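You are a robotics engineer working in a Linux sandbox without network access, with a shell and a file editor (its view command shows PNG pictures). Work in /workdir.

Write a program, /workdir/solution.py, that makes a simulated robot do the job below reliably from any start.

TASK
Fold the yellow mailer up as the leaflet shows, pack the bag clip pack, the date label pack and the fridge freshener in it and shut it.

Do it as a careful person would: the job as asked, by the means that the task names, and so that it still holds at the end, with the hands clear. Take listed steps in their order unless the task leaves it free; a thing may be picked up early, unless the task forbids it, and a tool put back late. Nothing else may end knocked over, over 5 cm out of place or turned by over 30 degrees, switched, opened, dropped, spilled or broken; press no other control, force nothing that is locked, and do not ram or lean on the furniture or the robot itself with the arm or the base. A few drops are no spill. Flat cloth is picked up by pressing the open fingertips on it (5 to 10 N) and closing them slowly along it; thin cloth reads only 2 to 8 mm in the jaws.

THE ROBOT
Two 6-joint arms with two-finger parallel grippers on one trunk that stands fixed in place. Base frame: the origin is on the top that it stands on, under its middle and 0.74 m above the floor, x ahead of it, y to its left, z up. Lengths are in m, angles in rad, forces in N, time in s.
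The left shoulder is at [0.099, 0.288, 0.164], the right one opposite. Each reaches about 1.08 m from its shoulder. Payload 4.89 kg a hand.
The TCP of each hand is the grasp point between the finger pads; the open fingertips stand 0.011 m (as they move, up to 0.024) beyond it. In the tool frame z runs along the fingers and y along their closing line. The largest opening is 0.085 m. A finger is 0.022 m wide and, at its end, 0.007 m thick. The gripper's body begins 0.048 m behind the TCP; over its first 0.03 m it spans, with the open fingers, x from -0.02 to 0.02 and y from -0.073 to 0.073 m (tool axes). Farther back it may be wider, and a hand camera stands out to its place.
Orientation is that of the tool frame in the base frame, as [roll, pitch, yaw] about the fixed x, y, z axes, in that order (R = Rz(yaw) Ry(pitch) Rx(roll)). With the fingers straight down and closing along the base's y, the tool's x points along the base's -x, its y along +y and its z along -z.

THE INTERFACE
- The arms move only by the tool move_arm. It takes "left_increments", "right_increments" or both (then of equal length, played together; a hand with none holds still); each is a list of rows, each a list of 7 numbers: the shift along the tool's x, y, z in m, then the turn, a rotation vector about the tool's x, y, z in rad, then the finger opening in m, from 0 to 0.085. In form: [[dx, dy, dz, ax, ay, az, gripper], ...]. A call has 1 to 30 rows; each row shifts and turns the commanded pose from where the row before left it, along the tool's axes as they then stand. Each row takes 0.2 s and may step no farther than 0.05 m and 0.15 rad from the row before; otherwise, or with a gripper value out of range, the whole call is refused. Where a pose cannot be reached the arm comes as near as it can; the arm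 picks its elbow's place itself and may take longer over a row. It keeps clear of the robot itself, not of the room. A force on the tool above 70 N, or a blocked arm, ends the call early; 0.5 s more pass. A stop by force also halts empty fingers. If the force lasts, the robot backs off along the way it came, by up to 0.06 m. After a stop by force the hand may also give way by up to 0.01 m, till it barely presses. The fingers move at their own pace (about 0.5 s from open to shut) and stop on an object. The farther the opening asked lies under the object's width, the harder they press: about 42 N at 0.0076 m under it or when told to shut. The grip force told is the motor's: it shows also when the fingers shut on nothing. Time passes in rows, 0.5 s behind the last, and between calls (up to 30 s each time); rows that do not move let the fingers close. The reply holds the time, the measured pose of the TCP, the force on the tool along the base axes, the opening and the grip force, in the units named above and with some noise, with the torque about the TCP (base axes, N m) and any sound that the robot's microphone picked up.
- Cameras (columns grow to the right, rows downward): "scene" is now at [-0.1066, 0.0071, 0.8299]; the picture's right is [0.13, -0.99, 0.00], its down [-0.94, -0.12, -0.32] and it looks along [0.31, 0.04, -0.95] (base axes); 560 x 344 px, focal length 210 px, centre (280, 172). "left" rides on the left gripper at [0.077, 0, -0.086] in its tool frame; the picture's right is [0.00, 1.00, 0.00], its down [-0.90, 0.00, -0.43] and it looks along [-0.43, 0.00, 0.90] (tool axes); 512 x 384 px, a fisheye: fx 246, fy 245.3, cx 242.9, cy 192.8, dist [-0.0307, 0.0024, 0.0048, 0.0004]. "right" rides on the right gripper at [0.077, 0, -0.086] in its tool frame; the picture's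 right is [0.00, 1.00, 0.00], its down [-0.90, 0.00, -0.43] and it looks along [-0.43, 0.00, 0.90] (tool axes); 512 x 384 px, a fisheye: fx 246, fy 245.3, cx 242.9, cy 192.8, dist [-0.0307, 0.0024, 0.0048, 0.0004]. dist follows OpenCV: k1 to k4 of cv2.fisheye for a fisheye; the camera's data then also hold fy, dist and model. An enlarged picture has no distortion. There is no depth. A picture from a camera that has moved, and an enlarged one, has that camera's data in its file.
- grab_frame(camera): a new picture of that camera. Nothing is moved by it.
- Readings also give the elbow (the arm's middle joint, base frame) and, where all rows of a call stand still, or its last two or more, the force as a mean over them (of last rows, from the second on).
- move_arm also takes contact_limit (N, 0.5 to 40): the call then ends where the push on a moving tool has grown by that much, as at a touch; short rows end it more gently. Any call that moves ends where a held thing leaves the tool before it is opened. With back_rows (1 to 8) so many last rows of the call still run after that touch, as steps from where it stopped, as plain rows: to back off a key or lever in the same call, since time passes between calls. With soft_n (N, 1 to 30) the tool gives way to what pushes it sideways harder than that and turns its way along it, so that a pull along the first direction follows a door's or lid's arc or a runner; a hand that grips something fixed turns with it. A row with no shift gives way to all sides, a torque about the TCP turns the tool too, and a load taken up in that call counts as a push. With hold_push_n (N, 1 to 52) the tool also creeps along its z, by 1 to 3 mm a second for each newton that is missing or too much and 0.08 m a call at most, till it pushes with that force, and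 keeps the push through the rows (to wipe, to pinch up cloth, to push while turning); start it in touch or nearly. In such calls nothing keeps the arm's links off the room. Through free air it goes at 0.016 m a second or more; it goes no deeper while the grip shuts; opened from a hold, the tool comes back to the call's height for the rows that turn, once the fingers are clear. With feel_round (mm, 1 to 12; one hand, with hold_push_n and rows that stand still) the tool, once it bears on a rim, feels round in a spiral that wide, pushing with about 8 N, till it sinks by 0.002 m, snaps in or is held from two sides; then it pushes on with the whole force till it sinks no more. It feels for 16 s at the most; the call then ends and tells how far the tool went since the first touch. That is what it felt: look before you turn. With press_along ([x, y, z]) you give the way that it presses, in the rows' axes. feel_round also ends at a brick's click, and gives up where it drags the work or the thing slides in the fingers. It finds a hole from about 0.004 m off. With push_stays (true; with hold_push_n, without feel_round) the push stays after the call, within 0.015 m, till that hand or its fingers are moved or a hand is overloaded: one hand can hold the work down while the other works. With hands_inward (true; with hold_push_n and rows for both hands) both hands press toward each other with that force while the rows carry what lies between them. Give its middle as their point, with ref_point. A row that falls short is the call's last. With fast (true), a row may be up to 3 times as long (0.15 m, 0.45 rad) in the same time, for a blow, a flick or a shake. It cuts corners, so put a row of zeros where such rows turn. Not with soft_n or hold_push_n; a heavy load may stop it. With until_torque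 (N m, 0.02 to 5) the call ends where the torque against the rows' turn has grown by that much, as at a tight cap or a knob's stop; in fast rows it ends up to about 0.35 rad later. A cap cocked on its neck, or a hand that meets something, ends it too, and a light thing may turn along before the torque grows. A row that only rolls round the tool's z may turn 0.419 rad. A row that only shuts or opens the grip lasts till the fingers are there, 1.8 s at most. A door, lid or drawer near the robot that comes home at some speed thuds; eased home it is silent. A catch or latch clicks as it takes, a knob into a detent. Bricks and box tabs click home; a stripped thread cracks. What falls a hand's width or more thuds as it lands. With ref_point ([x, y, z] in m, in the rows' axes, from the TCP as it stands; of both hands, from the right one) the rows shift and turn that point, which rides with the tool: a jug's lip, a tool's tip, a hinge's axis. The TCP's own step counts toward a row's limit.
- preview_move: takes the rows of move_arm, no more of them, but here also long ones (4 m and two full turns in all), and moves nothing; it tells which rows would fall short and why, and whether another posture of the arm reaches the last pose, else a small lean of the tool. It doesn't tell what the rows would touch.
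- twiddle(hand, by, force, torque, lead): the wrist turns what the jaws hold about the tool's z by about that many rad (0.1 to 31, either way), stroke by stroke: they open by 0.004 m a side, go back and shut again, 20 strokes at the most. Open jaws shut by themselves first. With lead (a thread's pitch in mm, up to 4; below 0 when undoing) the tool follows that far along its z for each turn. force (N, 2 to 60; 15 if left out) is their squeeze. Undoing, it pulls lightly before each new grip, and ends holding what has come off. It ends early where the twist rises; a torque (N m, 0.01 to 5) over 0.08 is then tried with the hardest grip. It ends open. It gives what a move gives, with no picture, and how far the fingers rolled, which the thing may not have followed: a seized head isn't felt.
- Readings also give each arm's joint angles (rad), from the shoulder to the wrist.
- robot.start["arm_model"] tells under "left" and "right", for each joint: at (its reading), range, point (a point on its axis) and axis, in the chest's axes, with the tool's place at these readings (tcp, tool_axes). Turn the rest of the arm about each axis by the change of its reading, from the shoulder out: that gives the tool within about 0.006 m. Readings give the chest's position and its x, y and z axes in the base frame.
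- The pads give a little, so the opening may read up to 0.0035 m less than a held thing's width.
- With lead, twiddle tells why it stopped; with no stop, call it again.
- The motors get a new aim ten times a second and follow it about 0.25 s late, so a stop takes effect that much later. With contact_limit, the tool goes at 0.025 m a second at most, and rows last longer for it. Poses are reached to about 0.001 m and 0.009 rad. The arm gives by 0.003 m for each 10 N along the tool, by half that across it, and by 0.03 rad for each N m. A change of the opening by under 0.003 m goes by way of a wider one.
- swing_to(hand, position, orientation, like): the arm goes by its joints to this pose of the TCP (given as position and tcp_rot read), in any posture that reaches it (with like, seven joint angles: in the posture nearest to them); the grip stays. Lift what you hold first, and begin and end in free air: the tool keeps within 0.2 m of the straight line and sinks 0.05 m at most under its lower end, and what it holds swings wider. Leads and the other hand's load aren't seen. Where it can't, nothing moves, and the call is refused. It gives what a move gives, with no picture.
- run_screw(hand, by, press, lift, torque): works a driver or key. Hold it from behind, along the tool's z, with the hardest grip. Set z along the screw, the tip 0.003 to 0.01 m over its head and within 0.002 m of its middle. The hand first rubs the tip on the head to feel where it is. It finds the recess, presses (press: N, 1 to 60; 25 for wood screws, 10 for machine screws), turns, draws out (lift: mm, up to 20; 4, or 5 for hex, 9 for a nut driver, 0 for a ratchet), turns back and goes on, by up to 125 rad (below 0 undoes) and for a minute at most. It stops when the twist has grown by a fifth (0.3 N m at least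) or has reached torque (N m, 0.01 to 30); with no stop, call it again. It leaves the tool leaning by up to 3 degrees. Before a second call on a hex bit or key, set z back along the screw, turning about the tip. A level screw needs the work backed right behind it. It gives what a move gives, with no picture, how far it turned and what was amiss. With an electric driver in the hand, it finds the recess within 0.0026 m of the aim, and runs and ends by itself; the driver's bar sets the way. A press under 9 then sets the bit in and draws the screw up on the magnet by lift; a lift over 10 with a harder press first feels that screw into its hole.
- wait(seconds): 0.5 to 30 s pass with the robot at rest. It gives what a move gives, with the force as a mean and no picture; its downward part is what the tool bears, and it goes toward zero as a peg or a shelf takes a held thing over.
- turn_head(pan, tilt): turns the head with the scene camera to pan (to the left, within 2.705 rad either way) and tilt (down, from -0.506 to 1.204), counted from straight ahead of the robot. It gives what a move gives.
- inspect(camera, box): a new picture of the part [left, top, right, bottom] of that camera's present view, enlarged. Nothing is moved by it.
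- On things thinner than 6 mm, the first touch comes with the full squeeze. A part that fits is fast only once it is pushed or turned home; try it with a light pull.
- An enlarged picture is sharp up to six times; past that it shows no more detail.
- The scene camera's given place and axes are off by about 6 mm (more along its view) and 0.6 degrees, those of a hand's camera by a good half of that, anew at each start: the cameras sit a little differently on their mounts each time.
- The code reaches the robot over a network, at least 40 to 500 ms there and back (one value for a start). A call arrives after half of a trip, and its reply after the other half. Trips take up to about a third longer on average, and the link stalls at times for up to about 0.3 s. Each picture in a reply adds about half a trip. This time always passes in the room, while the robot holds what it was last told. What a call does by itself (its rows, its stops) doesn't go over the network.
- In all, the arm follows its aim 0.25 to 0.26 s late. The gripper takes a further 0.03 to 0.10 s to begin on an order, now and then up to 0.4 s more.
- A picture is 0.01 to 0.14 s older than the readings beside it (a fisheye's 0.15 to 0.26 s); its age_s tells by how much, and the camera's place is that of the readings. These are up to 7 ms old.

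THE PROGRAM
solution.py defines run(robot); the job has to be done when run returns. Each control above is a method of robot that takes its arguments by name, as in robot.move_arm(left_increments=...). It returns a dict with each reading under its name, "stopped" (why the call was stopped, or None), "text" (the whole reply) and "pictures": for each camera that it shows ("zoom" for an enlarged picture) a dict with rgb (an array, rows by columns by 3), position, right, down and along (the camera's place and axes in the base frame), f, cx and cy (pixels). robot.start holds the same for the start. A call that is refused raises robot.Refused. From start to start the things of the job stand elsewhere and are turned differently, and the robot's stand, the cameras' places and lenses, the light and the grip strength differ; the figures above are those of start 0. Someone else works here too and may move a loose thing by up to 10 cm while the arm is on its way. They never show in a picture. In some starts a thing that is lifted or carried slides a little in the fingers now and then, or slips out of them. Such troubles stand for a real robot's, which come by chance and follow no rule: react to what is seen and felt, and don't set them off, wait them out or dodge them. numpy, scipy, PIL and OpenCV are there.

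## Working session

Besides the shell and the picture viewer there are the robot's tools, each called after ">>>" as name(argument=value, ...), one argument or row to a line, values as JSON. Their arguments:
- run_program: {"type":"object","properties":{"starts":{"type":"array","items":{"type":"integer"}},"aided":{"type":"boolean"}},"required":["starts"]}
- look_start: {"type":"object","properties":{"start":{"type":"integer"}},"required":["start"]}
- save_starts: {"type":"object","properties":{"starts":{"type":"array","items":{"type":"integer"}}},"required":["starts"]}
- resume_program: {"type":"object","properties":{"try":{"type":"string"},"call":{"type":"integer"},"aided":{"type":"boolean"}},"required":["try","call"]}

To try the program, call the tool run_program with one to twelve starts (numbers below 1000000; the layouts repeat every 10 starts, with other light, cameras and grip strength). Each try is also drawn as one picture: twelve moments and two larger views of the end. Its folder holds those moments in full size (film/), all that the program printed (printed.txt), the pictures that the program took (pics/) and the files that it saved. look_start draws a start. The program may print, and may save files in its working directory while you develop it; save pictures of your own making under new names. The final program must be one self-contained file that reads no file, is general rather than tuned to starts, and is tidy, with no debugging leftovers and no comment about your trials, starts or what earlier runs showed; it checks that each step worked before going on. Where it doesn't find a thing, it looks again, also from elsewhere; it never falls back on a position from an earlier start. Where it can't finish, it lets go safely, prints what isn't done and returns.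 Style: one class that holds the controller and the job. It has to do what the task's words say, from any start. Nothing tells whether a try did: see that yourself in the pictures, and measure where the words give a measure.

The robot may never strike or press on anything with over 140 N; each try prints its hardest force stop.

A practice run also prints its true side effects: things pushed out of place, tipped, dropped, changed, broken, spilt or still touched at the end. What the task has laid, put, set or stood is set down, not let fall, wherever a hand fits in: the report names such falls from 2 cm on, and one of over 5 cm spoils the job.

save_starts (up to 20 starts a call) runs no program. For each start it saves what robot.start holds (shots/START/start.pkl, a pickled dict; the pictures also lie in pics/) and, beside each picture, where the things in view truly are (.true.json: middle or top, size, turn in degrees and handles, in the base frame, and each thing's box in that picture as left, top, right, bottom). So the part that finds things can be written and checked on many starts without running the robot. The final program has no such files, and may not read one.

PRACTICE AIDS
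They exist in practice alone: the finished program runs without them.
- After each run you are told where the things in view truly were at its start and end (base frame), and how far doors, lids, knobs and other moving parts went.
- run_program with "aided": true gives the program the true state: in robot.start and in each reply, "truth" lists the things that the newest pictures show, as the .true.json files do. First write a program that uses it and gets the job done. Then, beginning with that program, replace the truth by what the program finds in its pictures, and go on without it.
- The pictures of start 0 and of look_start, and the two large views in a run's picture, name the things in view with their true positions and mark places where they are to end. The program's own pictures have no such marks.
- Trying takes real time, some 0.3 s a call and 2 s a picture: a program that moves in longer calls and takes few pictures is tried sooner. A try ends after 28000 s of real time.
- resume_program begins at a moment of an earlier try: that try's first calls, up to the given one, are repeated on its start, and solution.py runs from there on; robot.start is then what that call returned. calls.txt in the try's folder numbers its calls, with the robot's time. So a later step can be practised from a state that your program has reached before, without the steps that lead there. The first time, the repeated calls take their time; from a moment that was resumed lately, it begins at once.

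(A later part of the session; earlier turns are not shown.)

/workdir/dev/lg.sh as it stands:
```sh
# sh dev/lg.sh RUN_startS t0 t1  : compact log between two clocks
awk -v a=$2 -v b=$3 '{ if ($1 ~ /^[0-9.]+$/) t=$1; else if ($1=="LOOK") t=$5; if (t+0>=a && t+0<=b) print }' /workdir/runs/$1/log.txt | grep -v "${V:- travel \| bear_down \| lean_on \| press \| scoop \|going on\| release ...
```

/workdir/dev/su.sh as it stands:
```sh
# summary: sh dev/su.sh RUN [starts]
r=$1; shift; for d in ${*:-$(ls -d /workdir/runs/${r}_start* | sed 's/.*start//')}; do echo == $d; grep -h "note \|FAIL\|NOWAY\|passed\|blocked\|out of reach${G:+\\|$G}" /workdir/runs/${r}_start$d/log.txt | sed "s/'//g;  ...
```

>>> run_program(
  starts=[40,41,42,43,44,45,46,47,48,49],
  aided=true,
)

```text
start 40: the program ran to its end; ended at 926 s after 542 calls; force stops 0; side effects: none; picture: runs/078_start40/film.png
truly, at the start (base frame, m): yellow mailer middle [0.229, 0.067, 0.002], turned 110.0 degrees; bag clip pack middle [0.227, -0.279, 0.009], turned 176.0 degrees; yellow mailer inside top [0.225, 0.066, 0.003], turned 110.0 degrees; date label pack middle [0.047, -0.17, 0.008], turned 105.0 degrees; fridge freshener middle [0.195, 0.426, 0.009], turned 147.0 degrees; yellow mailer left front ear middle [0.358, -0.019, 0.002], turned to -0.0 degrees (shut 90.0, open 0.0); yellow mailer left inner wall middle [0.304, -0.139, 0.002], turned to 0.0 degrees (shut 90.0, open 0.0); yellow mailer left wall top middle [0.291, -0.102, 0.002], turned to 0.0 degrees (shut 90.0, open 0.0); yellow mailer left outer wall middle [0.277, -0.065, 0.002], turned to -0.0 degrees (shut 90.0, open 0.0)
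truly, at the end (base frame, m): 
truly, parts that move: yellow mailer left front ear turns from 90 (shut) to 0 (open) degrees: -0 at the start, -37.7 to 150.9 on the way, 89.5 at the end; yellow mailer left inner wall turns from 90 (shut) to 0 (open) degrees: 0 at the start, 0 to 131.4 on the way, 105.4 at the end; yellow mailer left wall top turns from 90 (shut) to 0 (open) degrees: 0 at the start, -0.8 to 83 on the way, 73.8 at the end; yellow mailer left outer wall turns from 90 (shut) to 0 (open) degrees: -0 at the start, -1.5 to 90.5 on the way, 89.8 at the end; yellow mailer left lid wing turns from 90 (shut) to 0 (open) degrees: 0 at the start, -0.2 to 167.1 on the way, 89.2 at the end; yellow mailer tuck flap turns from 90 (shut) to 0 (open) degrees: -0 at the start, -0.2 to 110.2 on the way, 89 at the end; yellow mailer lid turns from 90 (shut) to 0 (open) degrees: -0 at the start, -36.1 to 90.7 on the way, 90.7 at the end; yellow mailer left back ear turns from 90 (shut) to 0 (open) degrees: 0 at the start, -12.7 to 148.2 on the way, 89.5 at the end
The mailer is folded, packed and shut.

start 41: the program ran to its end; ended at 1030 s after 586 calls; force stops 0; side effects: none; picture: runs/078_start41/film.png
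truly, at the start (base frame, m): yellow mailer middle [0.169, 0.082, 0.002], turned 64.0 degrees; bag clip pack middle [0.133, -0.245, 0.009], turned 42.0 degrees; yellow mailer inside top [0.165, 0.084, 0.003], turned 64.0 degrees; date label pack middle [0.261, -0.181, 0.008], turned 174.0 degrees; fridge freshener middle [0.259, 0.446, 0.009], turned -126.0 degrees; yellow mailer right inner wall middle [0.264, 0.279, 0.002], turned to 0.0 degrees (shut 90.0, open 0.0); yellow mailer right wall top middle [0.247, 0.244, 0.002], turned to 0.0 degrees (shut 90.0, open 0.0); yellow mailer right front ear middle [0.306, 0.155, 0.002], turned to -0.0 degrees (shut 90.0, open 0.0); yellow mailer right outer wall middle [0.229, 0.208, 0.002], turned to -0.0 degrees (shut 90.0, open 0.0); yellow mailer front wall middle [0.253, 0.042, 0.002], turned to -0.0 degrees (shut 90.0, open 0.0); yellow mailer left front ear middle [0.198, -0.071, 0.002], turned to -0.0 degrees (shut 90.0, open 0.0)
truly, at the end (base frame, m): yellow mailer middle [0.238, -0.003, 0.002], turned -91.0 degrees
truly, parts that move: yellow mailer right inner wall turns from 90 (shut) to 0 (open) degrees: 0 at the start, -0.1 to 137 on the way, 98.5 at the end; yellow mailer right wall top turns from 90 (shut) to 0 (open) degrees: 0 at the start, -0.1 to 81.8 on the way, 80.9 at the end; yellow mailer right front ear turns from 90 (shut) to 0 (open) degrees: -0 at the start, -41.7 to 155.3 on the way, 89.5 at the end; yellow mailer right outer wall turns from 90 (shut) to 0 (open) degrees: -0 at the start, -0.1 to 90.5 on the way, 89.7 at the end; yellow mailer front wall turns from 90 (shut) to 0 (open) degrees: -0 at the start, -0 to 151 on the way, 88.9 at the end; yellow mailer left front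 ear turns from 90 (shut) to 0 (open) degrees: -0 at the start, -41.7 to 151.7 on the way, 89.5 at the end; yellow mailer left wall top turns from 90 (shut) to 0 (open) degrees: 0 at the start, -1.2 to 85.2 on the way, 78.7 at the end; yellow mailer left inner wall turns from 90 (shut) to 0 (open) degrees: 0 at the start, -0.1 to 133.8 on the way, 100.6 at the end
The mailer is folded, packed and shut.

start 42: the program ran to its end; ended at 1166 s after 631 calls; force stops 0; side effects: none; picture: runs/078_start42/film.png
truly, at the start (base frame, m): yellow mailer middle [0.201, -0.021, 0.002], turned 77.0 degrees; bag clip pack middle [0.32, -0.263, 0.009], turned 91.0 degrees; yellow mailer inside top [0.197, -0.02, 0.003], turned 77.0 degrees; date label pack middle [0.007, -0.228, 0.008], turned 171.0 degrees; fridge freshener middle [0.165, 0.285, 0.009], turned -110.0 degrees; yellow mailer right front ear middle [0.319, 0.08, 0.002], turned to -0.0 degrees (shut 90.0, open 0.0); yellow mailer right inner wall middle [0.25, 0.192, 0.002], turned to 0.0 degrees (shut 90.0, open 0.0); yellow mailer front wall middle [0.292, -0.042, 0.002], turned to -0.0 degrees (shut 90.0, open 0.0); yellow mailer right wall top middle [0.242, 0.154, 0.002], turned to 0.0 degrees (shut 90.0, open 0.0); yellow mailer right outer wall middle [0.233, 0.115, 0.002], turned to -0.0 degrees (shut 90.0, open 0.0)
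truly, at the end (base frame, m): yellow mailer middle [0.241, 0.002, 0.002], turned -89.0 degrees
truly, parts that move: yellow mailer right front ear turns from 90 (shut) to 0 (open) degrees: -0 at the start, -46.9 to 153.9 on the way, 89.5 at the end; yellow mailer right inner wall turns from 90 (shut) to 0 (open) degrees: 0 at the start, 0 to 136.7 on the way, 95 at the end; yellow mailer front wall turns from 90 (shut) to 0 (open) degrees: -0 at the start, -0.6 to 152.2 on the way, 88 at the end; yellow mailer right wall top turns from 90 (shut) to 0 (open) degrees: 0 at the start, -0.1 to 85.5 on the way, 84.5 at the end; yellow mailer right outer wall turns from 90 (shut) to 0 (open) degrees: -0 at the start, -0.2 to 90.4 on the way, 89.6 at the end; yellow mailer left lid wing turns from 90 (shut) to 0 (open) degrees: 0 at the start, 0 to 171 on the way, 90.8 at the end; yellow mailer left back ear turns from 90 (shut) to 0 (open) degrees: 0 at the start, -14.6 to 149.3 on the way, 89.5 at the end; yellow mailer left inner wall turns from 90 (shut) to 0 (open) degrees: 0 at the start, 0 to 134.6 on the way, 99.1 at the end
The mailer is folded, packed and shut.

start 43: the program ran to its end; ended at 912 s after 567 calls; force stops 0; side effects: none; picture: runs/078_start43/film.png
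truly, at the start (base frame, m): yellow mailer middle [0.232, 0.069, 0.002], turned 76.0 degrees; bag clip pack middle [0.182, -0.338, 0.009], turned -71.0 degrees; yellow mailer inside top [0.228, 0.07, 0.003], turned 76.0 degrees; date label pack middle [0.053, -0.198, 0.008], turned -74.0 degrees; fridge freshener middle [0.287, 0.451, 0.009], turned 50.0 degrees; yellow mailer left front ear middle [0.291, -0.074, 0.002], turned to -0.0 degrees (shut 90.0, open 0.0); yellow mailer right front ear middle [0.351, 0.169, 0.002], turned to -0.0 degrees (shut 90.0, open 0.0)
truly, at the end (base frame, m): 
truly, parts that move: yellow mailer left front ear turns from 90 (shut) to 0 (open) degrees: -0 at the start, -43.2 to 152.6 on the way, 89.5 at the end; yellow mailer right front ear turns from 90 (shut) to 0 (open) degrees: -0 at the start, -43.2 to 152.9 on the way, 89.5 at the end; yellow mailer right inner wall turns from 90 (shut) to 0 (open) degrees: 0 at the start, 0 to 137.2 on the way, 90.9 at the end; yellow mailer right wall top turns from 90 (shut) to 0 (open) degrees: 0 at the start, -0.1 to 89.4 on the way, 88.5 at the end; yellow mailer left inner wall turns from 90 (shut) to 0 (open) degrees: 0 at the start, 0 to 133.3 on the way, 95 at the end; yellow mailer left wall top turns from 90 (shut) to 0 (open) degrees: 0 at the start, -0.8 to 84.7 on the way, 84.5 at the end; yellow mailer left back ear turns from 90 (shut) to 0 (open) degrees: 0 at the start, -11.5 to 157.3 on the way, 89.5 at the end; yellow mailer left lid wing turns from 90 (shut) to 0 (open) degrees: 0 at the start, 0 to 164.7 on the way, 89.2 at the end
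The mailer is folded, packed and shut.

start 44: the program ran to its end; ended at 993 s after 534 calls; force stops 0; side effects: none; picture: runs/078_start44/film.png
truly, at the start (base frame, m): yellow mailer middle [0.188, 0.16, 0.002], turned 107.0 degrees; bag clip pack middle [0.087, -0.101, 0.009], turned 25.0 degrees; yellow mailer inside top [0.184, 0.159, 0.003], turned 107.0 degrees; date label pack middle [0.105, -0.245, 0.008], turned -137.0 degrees; fridge freshener middle [0.279, 0.497, 0.009], turned 130.0 degrees; yellow mailer left front ear middle [0.313, 0.068, 0.002], turned to -0.0 degrees (shut 90.0, open 0.0); yellow mailer left inner wall middle [0.254, -0.049, 0.002], turned to 0.0 degrees (shut 90.0, open 0.0); yellow mailer right front ear middle [0.238, 0.307, 0.002], turned to -0.0 degrees (shut 90.0, open 0.0); yellow mailer left wall top middle [0.242, -0.011, 0.002], turned to 0.0 degrees (shut 90.0, open 0.0); yellow mailer left outer wall middle [0.23, 0.027, 0.002], turned to -0.0 degrees (shut 90.0, open 0.0); yellow mailer right inner wall middle [0.123, 0.369, 0.002], turned to 0.0 degrees (shut 90.0, open 0.0); yellow mailer front wall middle [0.277, 0.188, 0.002], turned to -0.0 degrees (shut 90.0, open 0.0); yellow mailer right wall top middle [0.135, 0.332, 0.002], turned to 0.0 degrees (shut 90.0, open 0.0)
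truly, at the end (base frame, m): 
truly, parts that move: yellow mailer left front ear turns from 90 (shut) to 0 (open) degrees: -0 at the start, -45.1 to 153.9 on the way, 89.5 at the end; yellow mailer left inner wall turns from 90 (shut) to 0 (open) degrees: 0 at the start, 0 to 134 on the way, 97.2 at the end; yellow mailer right front ear turns from 90 (shut) to 0 (open) degrees: -0 at the start, -45.1 to 155 on the way, 89.5 at the end; yellow mailer left wall top turns from 90 (shut) to 0 (open) degrees: 0 at the start, -0.8 to 83.4 on the way, 82.2 at the end; yellow mailer left outer wall turns from 90 (shut) to 0 (open) degrees: -0 at the start, -2.2 to 90.5 on the way, 89.7 at the end; yellow mailer right inner wall turns from 90 (shut) to 0 (open) degrees: 0 at the start, -0.1 to 138 on the way, 98.6 at the end; yellow mailer front wall turns from 90 (shut) to 0 (open) degrees: -0 at the start, -0 to 151.7 on the way, 88.7 at the end; yellow mailer right wall top turns from 90 (shut) to 0 (open) degrees: 0 at the start, 0 to 82.1 on the way, 80.8 at the end
The mailer is folded, packed and shut.

start 45: the program ran to its end; ended at 624 s after 360 calls; force stops 1, the hardest at 70 N; side effects: none; picture: runs/078_start45/film.png
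truly, at the start (base frame, m): yellow mailer middle [0.193, -0.019, 0.002], turned -72.0 degrees; bag clip pack middle [0.088, 0.272, 0.009], turned -177.0 degrees; yellow mailer inside top [0.197, -0.018, 0.003], turned -72.0 degrees; date label pack middle [0.251, 0.233, 0.008], turned -133.0 degrees; fridge freshener middle [0.109, -0.266, 0.009], turned -61.0 degrees; yellow mailer right lid wing middle [0.405, -0.077, 0.002], turned to 0.0 degrees (shut 90.0, open 0.0); mailer leaflet middle [0.427, -0.448, 0.133], turned -101.0 degrees; yellow mailer left lid wing middle [0.333, 0.15, 0.002], turned to 0.0 degrees (shut 90.0, open 0.0); yellow mailer right back ear middle [0.318, -0.111, 0.002], turned to 0.0 degrees (shut 90.0, open 0.0); yellow mailer tuck flap middle [0.453, 0.063, 0.002], turned to -0.0 degrees (shut 90.0, open 0.0); yellow mailer lid middle [0.369, 0.037, 0.002], turned to -0.0 degrees (shut 90.0, open 0.0); yellow mailer right inner wall middle [0.26, -0.228, 0.002], turned to 0.0 degrees (shut 90.0, open 0.0); yellow mailer right wall top middle [0.248, -0.19, 0.002], turned to 0.0 degrees (shut 90.0, open 0.0)
truly, at the end (base frame, m): yellow mailer middle [0.276, 0.142, 0.002], turned -90.0 degrees; bag clip pack middle [-0.029, 0.222, 0.009], turned -177.0 degrees; yellow mailer inside top [0.28, 0.142, 0.003], turned -90.0 degrees; date label pack middle [0.42, 0.4, 0.008], turned -180.0 degrees; fridge freshener middle [0.066, -0.221, 0.009], turned -61.0 degrees; yellow mailer left lid wing middle [0.39, 0.26, 0.116], turned to -8.7 degrees (shut 90.0, open 0.0); mailer leaflet middle [0.427, -0.448, 0.133], turned -101.0 degrees; yellow mailer tuck flap middle [0.411, 0.141, 0.201], turned to 1.1 degrees (shut 90.0, open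 0.0); yellow mailer lid middle [0.385, 0.141, 0.118], turned to 11.2 degrees (shut 90.0, open 0.0); yellow mailer left back ear middle [0.35, 0.266, 0.032], turned to 1.4 degrees (shut 90.0, open 0.0); yellow mailer left inner wall middle [0.277, 0.361, 0.002], turned to -0.1 degrees (shut 90.0, open 0.0); yellow mailer left wall top middle [0.277, 0.322, 0.002], turned to -0.1 degrees (shut 90.0, open 0.0); yellow mailer left front ear middle [0.208, 0.267, 0.035], turned to -12.4 degrees (shut 90.0, open 0.0); yellow mailer left outer wall middle [0.277, 0.282, 0.002], turned to 0.1 degrees (shut 90.0, open 0.0)
truly, parts that move: yellow mailer right lid wing turns from 90 (shut) to 0 (open) degrees: 0 at the start, 0 to 0 on the way, 0 at the end; yellow mailer left lid wing turns from 90 (shut) to 0 (open) degrees: 0 at the start, -21.2 to 0.2 on the way, -8.7 at the end; yellow mailer right back ear turns from 90 (shut) to 0 (open) degrees: 0 at the start, -13.2 to 151.1 on the way, 79.6 at the end; yellow mailer tuck flap turns from 90 (shut) to 0 (open) degrees: -0 at the start, -0 to 11.4 on the way, 1.1 at the end; yellow mailer lid turns from 90 (shut) to 0 (open) degrees: -0 at the start, -0.1 to 35.2 on the way, 11.2 at the end; yellow mailer right inner wall turns from 90 (shut) to 0 (open) degrees: 0 at the start, 0 to 131.8 on the way, 72.9 at the end; yellow mailer right wall top turns from 90 (shut) to 0 (open) degrees: 0 at the start, -1 to 79.3 on the way, 33.3 at the end; yellow mailer left back ear turns from 90 (shut) to 0 (open) degrees: 0 at the start, -13.2 to 1.5 on the way, 1.4 at the end
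Not done: the first side wall, bending the lid back, the second side wall, packing the date label pack, packing the fridge freshener, packing the bag clip pack, shutting the lid (a move was stopped: out of reach).

start 46: the program ran to its end; ended at 933 s after 532 calls; force stops 0; side effects: none; picture: runs/078_start46/film.png
truly, at the start (base frame, m): yellow mailer middle [0.17, -0.064, 0.002], turned -115.0 degrees; bag clip pack middle [0.002, 0.188, 0.009], turned -103.0 degrees; yellow mailer inside top [0.173, -0.065, 0.003], turned -115.0 degrees; date label pack middle [0.151, 0.232, 0.008], turned -128.0 degrees; fridge freshener middle [0.231, -0.327, 0.009], turned -81.0 degrees; mailer leaflet middle [0.469, -0.49, 0.133], turned -102.0 degrees; yellow mailer tuck flap middle [0.416, -0.178, 0.002], turned to -0.0 degrees (shut 90.0, open 0.0); yellow mailer left inner wall middle [0.262, 0.135, 0.002], turned to 0.0 degrees (shut 90.0, open 0.0); yellow mailer left lid wing middle [0.387, -0.033, 0.002], turned to 0.0 degrees (shut 90.0, open 0.0); yellow mailer left back ear middle [0.305, 0.011, 0.002], turned to 0.0 degrees (shut 90.0, open 0.0); yellow mailer left wall top middle [0.246, 0.1, 0.002], turned to 0.0 degrees (shut 90.0, open 0.0); yellow mailer right lid wing middle [0.286, -0.249, 0.002], turned to 0.0 degrees (shut 90.0, open 0.0); yellow mailer lid middle [0.337, -0.141, 0.002], turned to -0.0 degrees (shut 90.0, open 0.0); yellow mailer left outer wall middle [0.229, 0.063, 0.002], turned to -0.0 degrees (shut 90.0, open 0.0)
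truly, at the end (base frame, m): mailer leaflet middle [0.469, -0.49, 0.133], turned -102.0 degrees
truly, parts that move: yellow mailer tuck flap turns from 90 (shut) to 0 (open) degrees: -0 at the start, -0.4 to 116.6 on the way, 89.6 at the end; yellow mailer left inner wall turns from 90 (shut) to 0 (open) degrees: 0 at the start, -0.1 to 137.2 on the way, 99 at the end; yellow mailer left lid wing turns from 90 (shut) to 0 (open) degrees: 0 at the start, -21.6 to 172 on the way, 90.2 at the end; yellow mailer left back ear turns from 90 (shut) to 0 (open) degrees: 0 at the start, -12.6 to 156.6 on the way, 89.5 at the end; yellow mailer left wall top turns from 90 (shut) to 0 (open) degrees: 0 at the start, -0.7 to 81.1 on the way, 80.4 at the end; yellow mailer right lid wing turns from 90 (shut) to 0 (open) degrees: 0 at the start, 0 to 167.5 on the way, 89.2 at the end; yellow mailer lid turns from 90 (shut) to 0 (open) degrees: -0 at the start, -33.7 to 90.1 on the way, 90.1 at the end; yellow mailer left outer wall turns from 90 (shut) to 0 (open) degrees: -0 at the start, -0 to 90.5 on the way, 89.7 at the end
The mailer is folded, packed and shut.

start 47: the program ran to its end; ended at 887 s after 515 calls; force stops 0; side effects: none; picture: runs/078_start47/film.png
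truly, at the start (base frame, m): yellow mailer middle [0.038, -0.175, 0.002], turned -93.0 degrees; bag clip pack middle [0.198, 0.066, 0.009], turned -108.0 degrees; yellow mailer inside top [0.042, -0.175, 0.003], turned -93.0 degrees; date label pack middle [0.177, 0.257, 0.008], turned 135.0 degrees; fridge freshener middle [-0.013, -0.657, 0.009], turned -106.0 degrees; mailer leaflet middle [0.343, -0.623, 0.133], turned -104.0 degrees; yellow mailer tuck flap middle [0.309, -0.191, 0.002], turned to -0.0 degrees (shut 90.0, open 0.0); yellow mailer left lid wing middle [0.228, -0.067, 0.002], turned to 0.0 degrees (shut 90.0, open 0.0); yellow mailer right lid wing middle [0.214, -0.305, 0.002], turned to 0.0 degrees (shut 90.0, open 0.0); yellow mailer lid middle [0.222, -0.186, 0.002], turned to -0.0 degrees (shut 90.0, open 0.0); yellow mailer left back ear middle [0.137, -0.055, 0.002], turned to 0.0 degrees (shut 90.0, open 0.0)
truly, at the end (base frame, m): mailer leaflet middle [0.343, -0.623, 0.133], turned -104.0 degrees
truly, parts that move: yellow mailer tuck flap turns from 90 (shut) to 0 (open) degrees: -0 at the start, -1.1 to 107.6 on the way, 89.6 at the end; yellow mailer left lid wing turns from 90 (shut) to 0 (open) degrees: 0 at the start, -21.7 to 171.9 on the way, 89.7 at the end; yellow mailer right lid wing turns from 90 (shut) to 0 (open) degrees: 0 at the start, 0 to 169.3 on the way, 89.2 at the end; yellow mailer lid turns from 90 (shut) to 0 (open) degrees: -0 at the start, -34.2 to 89.9 on the way, 89.9 at the end; yellow mailer left back ear turns from 90 (shut) to 0 (open) degrees: 0 at the start, -13.3 to 158.3 on the way, 89.5 at the end; yellow mailer left inner wall turns from 90 (shut) to 0 (open) degrees: 0 at the start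, 0 to 136.9 on the way, 99 at the end; yellow mailer left wall top turns from 90 (shut) to 0 (open) degrees: 0 at the start, -0.8 to 81.3 on the way, 80.4 at the end; yellow mailer left outer wall turns from 90 (shut) to 0 (open) degrees: -0 at the start, -0.1 to 90.5 on the way, 89.7 at the end
The mailer is folded, packed and shut.

start 48: the program ran to its end; ended at 962 s after 538 calls; force stops 0; side effects: none; picture: runs/078_start48/film.png
truly, at the start (base frame, m): yellow mailer middle [0.179, -0.065, 0.002], turned -111.0 degrees; bag clip pack middle [0.041, 0.141, 0.009], turned -61.0 degrees; yellow mailer inside top [0.183, -0.067, 0.003], turned -111.0 degrees; date label pack middle [0.154, 0.31, 0.008], turned -151.0 degrees; fridge freshener middle [0.196, -0.426, 0.009], turned 176.0 degrees; yellow mailer left lid wing middle [0.394, -0.022, 0.002], turned to 0.0 degrees (shut 90.0, open 0.0); mailer leaflet middle [0.444, -0.553, 0.133], turned -101.0 degrees; yellow mailer tuck flap middle [0.433, -0.165, 0.002], turned to -0.0 degrees (shut 90.0, open 0.0); yellow mailer left back ear middle [0.31, 0.018, 0.002], turned to 0.0 degrees (shut 90.0, open 0.0); yellow mailer right lid wing middle [0.307, -0.243, 0.002], turned to 0.0 degrees (shut 90.0, open 0.0); yellow mailer left inner wall middle [0.259, 0.139, 0.002], turned to 0.0 degrees (shut 90.0, open 0.0); yellow mailer lid middle [0.351, -0.133, 0.002], turned to -0.0 degrees (shut 90.0, open 0.0); yellow mailer left wall top middle [0.245, 0.102, 0.002], turned to 0.0 degrees (shut 90.0, open 0.0); yellow mailer left outer wall middle [0.23, 0.065, 0.002], turned to -0.0 degrees (shut 90.0, open 0.0); yellow mailer right back ear middle [0.219, -0.215, 0.002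], turned to 0.0 degrees (shut 90.0, open 0.0); yellow mailer back wall middle [0.266, -0.099, 0.002], turned to -0.0 degrees (shut 90.0, open 0.0)
truly, at the end (base frame, m): mailer leaflet middle [0.444, -0.553, 0.133], turned -101.0 degrees
truly, parts that move: yellow mailer left lid wing turns from 90 (shut) to 0 (open) degrees: 0 at the start, -22.3 to 168.5 on the way, 89.2 at the end; yellow mailer tuck flap turns from 90 (shut) to 0 (open) degrees: -0 at the start, -1.2 to 113.2 on the way, 88.7 at the end; yellow mailer left back ear turns from 90 (shut) to 0 (open) degrees: 0 at the start, -12.7 to 156.1 on the way, 89.5 at the end; yellow mailer right lid wing turns from 90 (shut) to 0 (open) degrees: 0 at the start, 0 to 169.5 on the way, 89.2 at the end; yellow mailer left inner wall turns from 90 (shut) to 0 (open) degrees: 0 at the start, 0 to 136.8 on the way, 98.6 at the end; yellow mailer lid turns from 90 (shut) to 0 (open) degrees: -0 at the start, -35.8 to 91 on the way, 91 at the end; yellow mailer left wall top turns from 90 (shut) to 0 (open) degrees: 0 at the start, -0.9 to 81.5 on the way, 80.8 at the end; yellow mailer left outer wall turns from 90 (shut) to 0 (open) degrees: -0 at the start, -0 to 90.5 on the way, 89.7 at the end
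The mailer is folded, packed and shut.

start 49: the program ran to its end; ended at 735 s after 443 calls; force stops 0; side effects: none; picture: runs/078_start49/film.png
truly, at the start (base frame, m): yellow mailer middle [0.202, -0.008, 0.002], turned 101.0 degrees; bag clip pack middle [0.078, -0.279, 0.009], turned 113.0 degrees; yellow mailer inside top [0.198, -0.009, 0.003], turned 101.0 degrees; date label pack middle [0.217, -0.343, 0.008], turned 121.0 degrees; fridge freshener middle [0.183, 0.369, 0.009], turned 88.0 degrees; yellow mailer right front ear middle [0.269, 0.132, 0.002], turned to -0.0 degrees (shut 90.0, open 0.0); yellow mailer front wall middle [0.293, 0.009, 0.002], turned to -0.0 degrees (shut 90.0, open 0.0)
truly, at the end (base frame, m): yellow mailer middle [0.19, -0.15, 0.002], turned -89.0 degrees; bag clip pack middle [-0.201, 0.141, 0.009], turned -180.0 degrees; yellow mailer inside top [0.194, -0.15, 0.003], turned -89.0 degrees; date label pack middle [-0.151, -0.21, 0.008], turned -180.0 degrees; fridge freshener middle [-0.2, 0.291, 0.01], turned 136.0 degrees; yellow mailer tuck flap middle [0.35, -0.148, 0.162], turned to 46.7 degrees (shut 90.0, open 0.0); yellow mailer right lid wing middle [0.338, -0.267, 0.082], turned to 0.2 degrees (shut 90.0, open 0.0); yellow mailer lid middle [0.337, -0.148, 0.082], turned to 38.1 degrees (shut 90.0, open 0.0); yellow mailer right back ear middle [0.28, -0.274, 0.017], turned to 0.1 degrees (shut 90.0, open 0.0); yellow mailer right inner wall middle [0.193, -0.369, 0.002], turned to 0.1 degrees (shut 90.0, open 0.0); yellow mailer right wall top middle [0.192, -0.33, 0.002], turned to 0.4 degrees (shut 90.0, open 0.0); yellow mailer right outer wall middle [0.192,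 -0.29, 0.002], turned to 0.0 degrees (shut 90.0, open 0.0)
truly, parts that move: yellow mailer right front ear turns from 90 (shut) to 0 (open) degrees: -0 at the start, -44.8 to 0.3 on the way, -19.6 at the end; yellow mailer front wall turns from 90 (shut) to 0 (open) degrees: -0 at the start, -0 to 151.7 on the way, 78.5 at the end; yellow mailer left inner wall turns from 90 (shut) to 0 (open) degrees: 0 at the start, 0 to 0.9 on the way, 0.4 at the end; yellow mailer left wall top turns from 90 (shut) to 0 (open) degrees: 0 at the start, -0.8 to 0.4 on the way, -0.5 at the end; yellow mailer left outer wall turns from 90 (shut) to 0 (open) degrees: -0 at the start, -1.2 to 0.1 on the way, 0 at the end; yellow mailer left back ear turns from 90 (shut) to 0 (open) degrees: 0 at the start, 0 to 2 on the way, 1.1 at the end; yellow mailer left front ear turns from 90 (shut) to 0 (open) degrees: -0 at the start, -44.8 to 0.4 on the way, -19.5 at the end; yellow mailer left lid wing turns from 90 (shut) to 0 (open) degrees: 0 at the start, 0 to 0.3 on the way, 0.2 at the end
Not done: the back wall, the first side wall, bending the lid back, the second side wall, packing the date label pack, packing the fridge freshener, packing the bag clip pack, shutting the lid (the back wall has not come up).
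```

```bash
cd /workdir; W=170 sh dev/su.sh 078 40 41 42 43 44 45 46 47 48 49 | cut -c1-200 | head -70; grep MARK runs/078_start45/log.txt runs/078_start49/log.txt
```

```text
== 40
== 41
a move was stopped: out of reach [side_wall, fold_ear, hold_and_approach, press, go, go_both]
== 42
the lid does not stay back [bend_lid_back]
the bag clip pack has slipped out [pack_in]
== 43
== 44
== 45
the tabs of a side wall did not click home [side_wall, lock_side]
5    a move was stopped: out of reach [side_wall, roll_side, hold_and_approach, approach, travel, go, go_both]
587.6 fold_ear r [92 28 16] e [23.2 -7.2  0.9] F [ 1 -1  0] w0.0 H[-1 -1  2] 28 (left hand): the force on the tool passed 
a move was stopped: stopped in row 28 (left hand): the force on the tool passed its limit at 70 N (the readings are from after the stop)[side_wall, fold_ear, go, go_bo
a move was stopped: out of reach [side_wall, roll_side, hold_and_approach, approach, travel, go, go_both]
== 46
the date label pack was not taken up [pack_in]
== 47
== 48
== 49
2    the mailer has been moved [lay_out, slide_blank, confirm, confirm]
the back wall does not stay up [back_wall, fold_back]
7    the back wall has not come up [back_wall, raise_back]
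runs/078_start45/log.txt:#### MARK 0 survey () clock 0.0
runs/078_start45/log.txt:#### MARK 1 lay_out () clock 12.7
runs/078_start45/log.txt:#### MARK 2 front_wall () clock 200.6
runs/078_start45/log.txt:#### MARK 3 back_wall () clock 246.4
runs/078_start45/log.txt:#### MARK 4 side_wall (1,) clock 324.3
runs/078_start49/log.txt:#### MARK 0 survey () clock 0.0
runs/078_start49/log.txt:#### MARK 1 lay_out () clock 20.0
runs/078_start49/log.txt:#### MARK 2 front_wall () clock 390.6
runs/078_start49/log.txt:#### MARK 3 back_wall () clock 437.3
```

```bash
cd /workdir && sh dev/lg.sh 078_start45 400 600 | cut -c1-200 | head -90
```

```text
LK25 locate 400.3 pics 4 share 0.79 Rfe~0.6 err [-0.2 0.4 0.2] back+3 flap+4 lid-5
 M[0 0 2.]/-90.0/t0 front=72 back=65 Lfe=-17 Lbe=-3 Rfe=81 Rbe=80 lid=14
LK26 locate 421.4 pics 3 share 0.79 Rout~0.6 Rinn~1.7 err [-0.6 0.5 0.3] Lbe-5
 M[0 1 2.]/-90.0/t0 front=72 Rinn=14 back=65 Lfe=-17 Lbe=-3 Rfe=81 Rbe=80
425.2 raise_side r [228 0 3] e [-0 0.2 -0.3] F [0 -1 0] w60.5 H[-1 -3 31] 
435.6 raise_side r [185 0 44] e [-1.2 0.4 0.2] F [1 0 1] w30.4 H[-2 -3 30] 
 TRUTH standing M[0 1 2.]/-90.0/t0 Rinn=49 Rtop=9 Rout=10 front=72 back=65 Rfe=81 Rbe=80 Lfe=-17 Lbe=-3
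436.9 squeeze r [186 0 44] e [0.8 -0 0.3] F [5 0 0] w2.8/16N H[-1 -3 31] 
440.4 raise_side r [114 0 117] e [-0.1 0 -0.6] F [-2 1 -10] w3.6/16N H[6 -3 35] 
 TRUTH up M[1 1 6.]/-90.0/t3 Rinn=22 front=78 Lout=3 back=65 Rout=76 Rfe=86 Rbe=83 Lfe=-16 Lbe=-3
441.9 raise_side r [163 0 98] e [-1.7 -0.4 0.2] F [-8 1 -10] w3.6/16N H[4 -3 34] 
443.6 raise_side r [163 0 98] e [-1.7 -0 0.3] F [1 -1 0] w59.9 H[-2 -1 28] 
445.1 raise_side r [188 -1 147] e [1.4 -0.4 0.1] F [0 0 1] w59.9 H[-3 0 27] 
LK27 locate 445.1 pics 3 share 0.82 Rout~0.4 Rinn~1.2 err [-0.1 0.8 0.1] Lbe-6
 M[1 0 2.]/-90.0/t0 front=78 back=64 Rinn=27 Lfe=-16 Lbe=-3 lid=14
454.1 roll_side r [109 1 100] e [0.7 -0.5 0.5] F [1 1 1] w65.0 H[-3 0 27] 
457.5 roll_side r [82 2 52] e [0.3 0 1.4] F [0 0 2] w49.6 H[-2 0 26] 
 TRUTH rolled M[1 0 2.]/-90.0/t0 Rinn=110 Rtop=10 Rout=89 Rfe=89 Rbe=89 front=77 back=64 Lfe=-16 Lbe=-3
466.7 pinch_front l [-40 -56 45] e [-0.5 0.5 0.3] F [0 0 0] w34.9 
467.9 squeeze l [-40 -56 45] e [0 -0.2 0.1] F [0 0 1] w3.2/16N H[2 0 1] 
468.9 unpinch l [-40 -56 45] e [0 0 -0.1] F [-1 0 0] w34.6 
470.1 unpinch l [-41 -57 110] e [-0.4 -1.2 -0.1] F [0 0 0] w34.6 
476.5 hold_back_wall l [-90 57 28] e [1.2 0.2 -0.3] F [0 0 0] w40.0 
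477.7 squeeze l [-89 56 29] e [0.4 -0.6 1.1] F [2 -2 4] w3.3/16N H[-3 0 2] 
479.1 lock_side r [92 0 38] e [-1.2 -0.1 1.8] F [-5 0 4] w37.3/2N H[2 0 6] 
480.1 lock_side r [94 0 37] e [1 -0.4 0.6] F [4 0 3] w11.8/21N H[-2 1 2] 
480.9 lock_side r [97 0 36] e [-2.1 -0.4 0.2] F [-6 2 0] w9.2/21N H[5 0 6] 
 TRUTH shut M[-2 -1 2.]/-90.0/t0 Rtop=57 Rinn=123 Rout=90 Rfe=90 Rbe=90 Lwin=-20 back=89
483.0 lock_side r [97 -1 36] e [-2.9 -0.5 0 ] F [-3 -1 0] w14.9 H[2 0 2] 
484.4 lock_side r [98 0 17] e [-1.1 0.2 0.8] F [-3 0 2] w14.9/2N H[4 -1 2] 
485.6 lock_side r [98 0 17] e [-1.5 0.1 0.5] F [-4 1 -1] w9.7/2N H[3 -1 6] 
486.6 lock_side r [98 0 14] e [-1.7 0 1.6] F [-4 0 2] w9.7/2N H[3 -1 6] 
487.6 lock_side r [98 0 13] e [-1.9 -0.1 4.1] F [-4 0 10] w9.7 H[2 -2 8] 
488.6 lock_side r [97 0 13] e [-2.1 -0.5 7.1] F [-4 -1 16] w9.9 H[3 -1 3] 
489.5 lock_side r [97 -1 12] e [-2.2 -0.9 10.1] F [-2 0 24] w9.9 H[2 -2 6] 
490.5 lock_side r [97 -1 12] e [-2.3 -1 13.2] F [0 -5 32] w9.9 H[3 -2 7] 
491.5 lock_side r [97 -1 11] e [-2.7 -0.8 16.1] F [2 -5 39] w10.0/2N H[2 -2 7] 
492.5 lock_side r [97 -1 11] e [-3 -0.9 19.1] F [3 -6 47] w10.6/2N H[2 -1 5] 
 TRUTH pressed M[-3 -1 2.]/-90.0/t0 Rout=90 Rinn=106 Rfe=90 Rbe=90 Rtop=73 Lwin=-21 back=89 front=82
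494.1 lock_side r [96 0 10] e [-3.1 -0.5 12.9] F [-1 -4 30] w16.1 H[3 -1 5] 
495.7 lock_side r [99 0 37] e [-0.1 -0.1 0.8] F [-1 1 -1] w16.3 H[1 -1 5] heard: click, click
496.7 lock_side r [99 0 37] e [-0.1 0.1 0 ] F [-1 0 1] w45.6 H[3 0 4] 
497.9 lock_side r [100 -22 103] e [0.6 0.2 -0.3] F [1 -1 -1] w45.6 H[0 0 4] 
LK28 locate 502.0 pics 3 share 0.64 Rout~0.5 err [0.3 1.2 0.6] Lwin+25 Rinn+29 Rtop+24 Rfe+9 Rout-3 Rbe+10
 M[1 -0 2.]/-91.0/t0 Lwin=-9 Lbe=2 Rinn=72 Rtop=40 Rfe=81 Rout=51 Rbe=80
 note RETRY the tabs of a side wall did not click home [side_wall, lock_side]
LK29 locate 505.8 pics 3 share 0.75 err [0.2 1.3 0.6] Lwin+26 Rinn-11 Rtop+12 Rwin-5 Rfe+9 flap+3
 M[1 -0 2.]/-91.0/t0 Lwin=-9 Rinn=72 Lbe=2 Rtop=40 Rfe=81 Rout=51
right joints allow a turn about the tools z of: [2.094, -3.84]
chest position: [-0.0001, 0.0001, 0
 note RETRY a move was stopped: out of reach [side_wall, roll_side, hold_and_approach, approach, travel, go, go_both]
right joints allow a turn about the tools z of: [2.094, -3.84]
chest position: [-0.0001, 0.0001, 0.164
LK30 locate 516.9 pics 3 share 0.79 err [-0.3 0.9 0.5] Rtop+4 Rinn-4 Rbe+12 Lwin+28 Rfe+9
 M[1 0 2.]/-91.0/t0 Rtop=40 Rinn=72 Rbe=80 Rout=51 Lwin=-9 Rfe=81 Lbe=2
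right joints allow a turn about the tools z of: [2.094, -3.84]
chest position: [-0.0001, 0.0001, 0.16
 note RETRY a move was stopped: out of reach [side_wall, roll_side, hold_and_approach, approach, travel, go, go_both]
right joints allow a turn about the tools z of: [2.094, -3.84]
chest position: [-0.0001, 0.0001, 0.164
LK31 locate 530.0 pics 3 share 0.82 err [0.6 1.2 0.4] Lwin+28
 M[1 -1 2.]/-91.0/t0 Lwin=-9 lid=10 Lbe=2 Lfe=-16 back=72
right joints allow a turn about the tools z of: [2.269, -3.665]
chest position: [-0.0001, 0.0001, 
 note RETRY a move was stopped: out of reach [side_wall, roll_side, hold_and_approach, approach, travel, go, go_both]
right joints allow a turn about the tools z of: [2.269, -3.665]
chest position: [-0.0001, 0.0001, 0.16
LK32 locate 546.1 pics 3 share 0.86 err [-0.1 0.8 0.4] Rtop+10 Rinn-9 Rbe-5
 M[1 0 2.]/-91.0/t0 lid=10 Rtop=40 Lwin=-9 Rinn=72 front=78 Rbe=80 Rout=51 back=72 Lfe=-16
right joints allow a turn about the tools z of: [2.269, -3.665]
chest position: [-0.0001, 0.0001, 0.1
 note RETRY a move was stopped: out of reach [side_wall, roll_side, hold_and_approach, approach, travel, go, go_both]
right joints allow a turn about the tools z of: [2.269, -3.665]
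chest position: [-0.0001, 0.0001, 0.16
LK33 locate 552.4 pics 3 share 0.86 err [-0.1 0.8 0.4] Rtop+10 Rinn-10 Rbe-5
 M[1 0 2.]/-91.0/t0 lid=10 Rtop=40 Lwin=-9 Rinn=72 front=78 Rbe=80 Rout=51 Lfe=-16 back=72
right joints allow a turn about the tools z of: [2.269, -3.665]
chest position: [-0.0001, 0.0001, 0.1
 note RETRY a move was stopped: out of reach [side_wall, roll_side, hold_and_approach, approach, travel, go, go_both]
right joints allow a turn about the tools z of: [2.269, -3.665]
chest position: [-0.0001, 0.0001, 0.16
LK34 locate 568.5 pics 3 share 0.87 err [0.6 1.3 0.5] lid-3
 M[1 -1 2.]/-91.0/t0 Lwin=-9 lid=10 Lbe=2 Lfe=-16 back=72
LK35 confirm 578.5 pics 3 share 0.73 err [0.6 1.3 0.5] Rbe-8 Rtop+8 lid-3
587.6 fold_ear r [92 28 16] e [23.2 -7.2 0.9] F [1 -1 0] w0.0 H[-1 -1 2] 28 (left hand): the force on the tool passed 
 note RETRY a move was stopped: stopped in row 28 (left hand): the force on the tool passed its limit at 70 N (the readings are from after the stop)
LK36 locate 592.2 pics 3 share 0.59 Rbe~1.4 err [-1.4 -0.2 0 ] Rtop+5 Rinn-6 lid-3 front+19 Rbe-3 flap+5
 M[-0 1 2.]/-92.0/t0 Rtop=33 Rinn=73 Rout=54 lid=11 Rfe=82 front=67 back=60 Rbe=80 Lwin=-9
```

```bash
cd /workdir && grep -A3 "^5[01][0-9]\.[0-9] travel" runs/078_start45/log.txt | cut -c1-330 | head -24; grep -A3 "out of reach" runs/078_start41/log.txt | cut -c1-250 | head; grep -B6 "RETRY" runs/078_start41/log.txt | cut -c1-250 | head -12; cat src/05_paths.py | sed -n 1,95p
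```

```text
514.9 travel r [185  59 135] e [22.3 72.5 56.8] F [0 0 0] w49.5   , approached as far as the arm can: row 20 (row 20: the arm would meet the robot's body; short by 0.033 m and 0.105 rad)
right joints allow a turn about the tool's z of: [2.094, -3.84]
chest position: [-0.0001, 0.0001, 0
  note RETRY a move was stopped: out of reach ['side_wall', 'roll_side', 'hold_and_approach', 'approach', 'travel', 'go', 'go_both']
--
518.5 travel r [185  60 135] e [24.1 73.4 55. ] F [ 0 -1  1] w49.5   , approached as far as the arm can: row 1 (row 1: the arm would meet the robot's body; short by 0.02 m and 0.052 rad)
right joints allow a turn about the tool's z of: [2.094, -3.84]
chest position: [-0.0001, 0.0001, 0.16
  note RETRY a move was stopped: out of reach ['side_wall', 'roll_side', 'hold_and_approach', 'approach', 'travel', 'go', 'go_both']
  note RETRY a move was stopped: out of reach ['side_wall', 'fold_ear', 'hold_and_approach', 'press', 'go', 'go_both']
609.1 draw_back l [-216  106  103] e [ 0.1  1.  -0.4] F [0 0 0] w0.0  
609.9 draw_back r [106 -14  71] e [-20.    0.1 -55. ] F [0 0 1] w50.2   , approached as far as the arm can: row 1 (row 1: the arm would meet the robot's body; short by 0.015 m and 0.0 rad)
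right_position: [0.3808, -0.0845, 0.1196]
604.3 travel l [-153  108   42] e [ 1.6 -0.  -0.9] F [0 1 1] w0.0  
  LOOK 35 confirm clock 604.3 pics 3 cpu 1 share 0.67 err [ 0.9  0.9 -0.3] Rtop-11 Rwin+4 Rfe-6
607.3 press r [106 -14  71] e [-0.1  0.2  6.5] F [-1  0  2] w50.2   , approached as far as the arm can: row 5 (row 5: the arm would meet the robot's body; short by 0.004 m and 0.0 rad)
right_position: [0.3829, -0.0217, 0.0588]
right_tcp_rot: [-3.141, 0.799, -1.62]
right_wrist_force: [-0.
  note RETRY a move was stopped: out of reach ['side_wall', 'fold_ear', 'hold_and_approach', 'press', 'go', 'go_both']


def on_panel(hinge, out, angle, radius, tool):
    """The tips touching the underside of a panel that has been raised by angle from the way out."""
    a = np.radians(angle)
    along, under = np.cos(a) * out + np.sin(a) * UP, np.sin(a) * out - np.cos(a) * UP
    return tip_on(hinge + CARD / 2 * (UP + under) + radius * along, under, tool)


def on_wall(hinge, out, angle, tool):
    """The tips pushing a wall over. They slide toward its crease, so that their friction keeps the blank from moving."""
    a = np.radians(angle)
    along, under = np.cos(a) * out + np.sin(a) * UP, np.sin(a) * out - np.cos(a) * UP
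    radius = np.interp(angle, (65, 124, 160), (0.063, 0.056, 0.048))
    return hinge + CARD / 2 * (UP + under) + radius * along + PAD[0] * abs(under @ tool[:, 0]) * under


def on_edge(hinge, out, angle, length, tool, overlap=0.0):
    """The side of the fingers against the free edge of a panel, with the tips reaching past it by overlap."""
    a = np.radians(angle)
    along, under = np.cos(a) * out + np.sin(a) * UP, np.sin(a) * out - np.cos(a) * UP
    across = unit(out - tool[:, 2] * (out @ tool[:, 2]))
    width = sum(half * abs(across @ tool[:, i]) for i, half in enumerate(PAD))
    return hinge + CARD / 2 * (UP + under) + length * along + width * across + overlap * tool[:, 2]


def pad_at(point, out, tool, opening):
    """The open hand with the end of its outer finger's pad at a point."""
    across = np.sign(tool[:, 1] @ out) * tool[:, 1]
    return point - opening / 2 * across + tips_short(opening) * tool[:, 2], tool, opening


def pad_on_edge(hinge, out, angle, length, tool, opening=SCOOP_OPENING, overlap=0.0):
    """The open hand with the pad of its outer finger against the free edge of a panel."""
    a = np.radians(angle)
    along, under = np.cos(a) * out + np.sin(a) * UP, np.sin(a) * out - np.cos(a) * UP
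    return pad_at(hinge + CARD / 2 * (UP + under) + length * along + overlap * tool[:, 2], out, tool, opening)


def roll_path(side, start):
    """The open hand stands a side wall up with its inner finger and rolls the inner wall over, up to the ears."""
    out, path = side * X, []
    tool = leaning(out, 15, -Y)
    for angle in np.append(np.arange(start, 85, 10), 90):
        a = np.radians(angle)
        touch = HALF_X * out + 0.122 * (np.cos(a) * out + np.sin(a) * UP) + 0.013 * out
        path.append(pad_at(touch, -out, tool, 0.065))
    for angle in np.arange(15, 121, 15):
        a, lean = np.radians(angle), np.interp(angle, (100, 150), (15, 0))
        crease = HALF_X * out + (WALL + CARD / 2) * UP + (INNER - WALL_TOP) * (np.cos(a / 2) * UP - np.sin(a / 2) * out)
        face = np.cos(a) * out + np.sin(a) * UP
        touch = crease + 0.045 * (np.cos(a) * UP - np.sin(a) * out) + CARD / 2 * face
        touch += out * np.interp(angle, (15, 60, 90, 105), (0.012, 0.0075, 0.004, 0))
        apart = (HALF_X + 0.003 - touch @ out) / np.cos(np.radians(lean)) if angle > 90 else 0.065
        path.append(pad_at(touch, -out, turn(X, 18 * angle / 120) @ leaning(out, lean, -Y), apart))
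    return path


def reroll_path(side, start):
    """The open hand takes a rolled side wall that has sprung back between its fingers, and stands it up again."""
    hinge, (tip, tool, opening) = side * HALF_X * X, roll_path(side, 80)[-1]
    swings = [turn(side * Y, angle) for angle in np.linspace(90 - start, 0, 10)]
    return [(hinge + swing @ (tip - hinge), swing @ tool, opening) for swing in swings]


def ear_path(side, end, wall_angle, top):
    """Round an ear of the front (end -1) or back (end 1) wall, pushing it low down and near its tip."""
    path, height, tilt = [], 0.021, np.radians(wall_angle)
    for angle in np.linspace(-25, top, 25):
        a = np.radians(angle)
        along, normal = np.array([side * np.cos(a), -end * np.sin(a), 0]), np.array([side * np.sin(a), end * np.cos(a), 0])
        swing = np.interp(angle, (-25, 30, 125), (-3, 8, -35)) if end > 0 else np.clip(angle - 110, -10, 5)
        toward = heading(swing) * (side, 1, 1)
        tool = leaning(toward, 46, toward) if end > 0 else leaning(toward, 35, heading(swing - np.interp(angle, (-10, 80), (0, 90))) * (side, 1, 1))
        point = np.array([side * EAR, end * (HALF_Y + height / np.tan(tilt)), 0]) + 0.037 * along + CARD / 2 * normal
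        tip = tip_on(point, normal, tool)
        path.append((np.array([tip[0], tip[1], 0.015]), tool))
    return [(path[0][0] + 0.028 * end * Y, path[0][1])] + path


def outer_face(creases, panel, x, y):
    """A point of the flat blank on the outer face of a panel, that face's normal, and where the blank's y now points."""
    rotation, shift = panel_frames((0, 0, 0), creases)[panel]
    return rotation @ (x, y, -CARD / 2) + shift, -rotation[:, 2], rotation[:, 1]


def lid_rise(creases):
    return 180 - creases["back"] - creases["lid"]


def with_rise(creases, rise):
    return {**creases, "lid": 180 - creases["back"] - rise}


def wing_path(side, creases, top):
```

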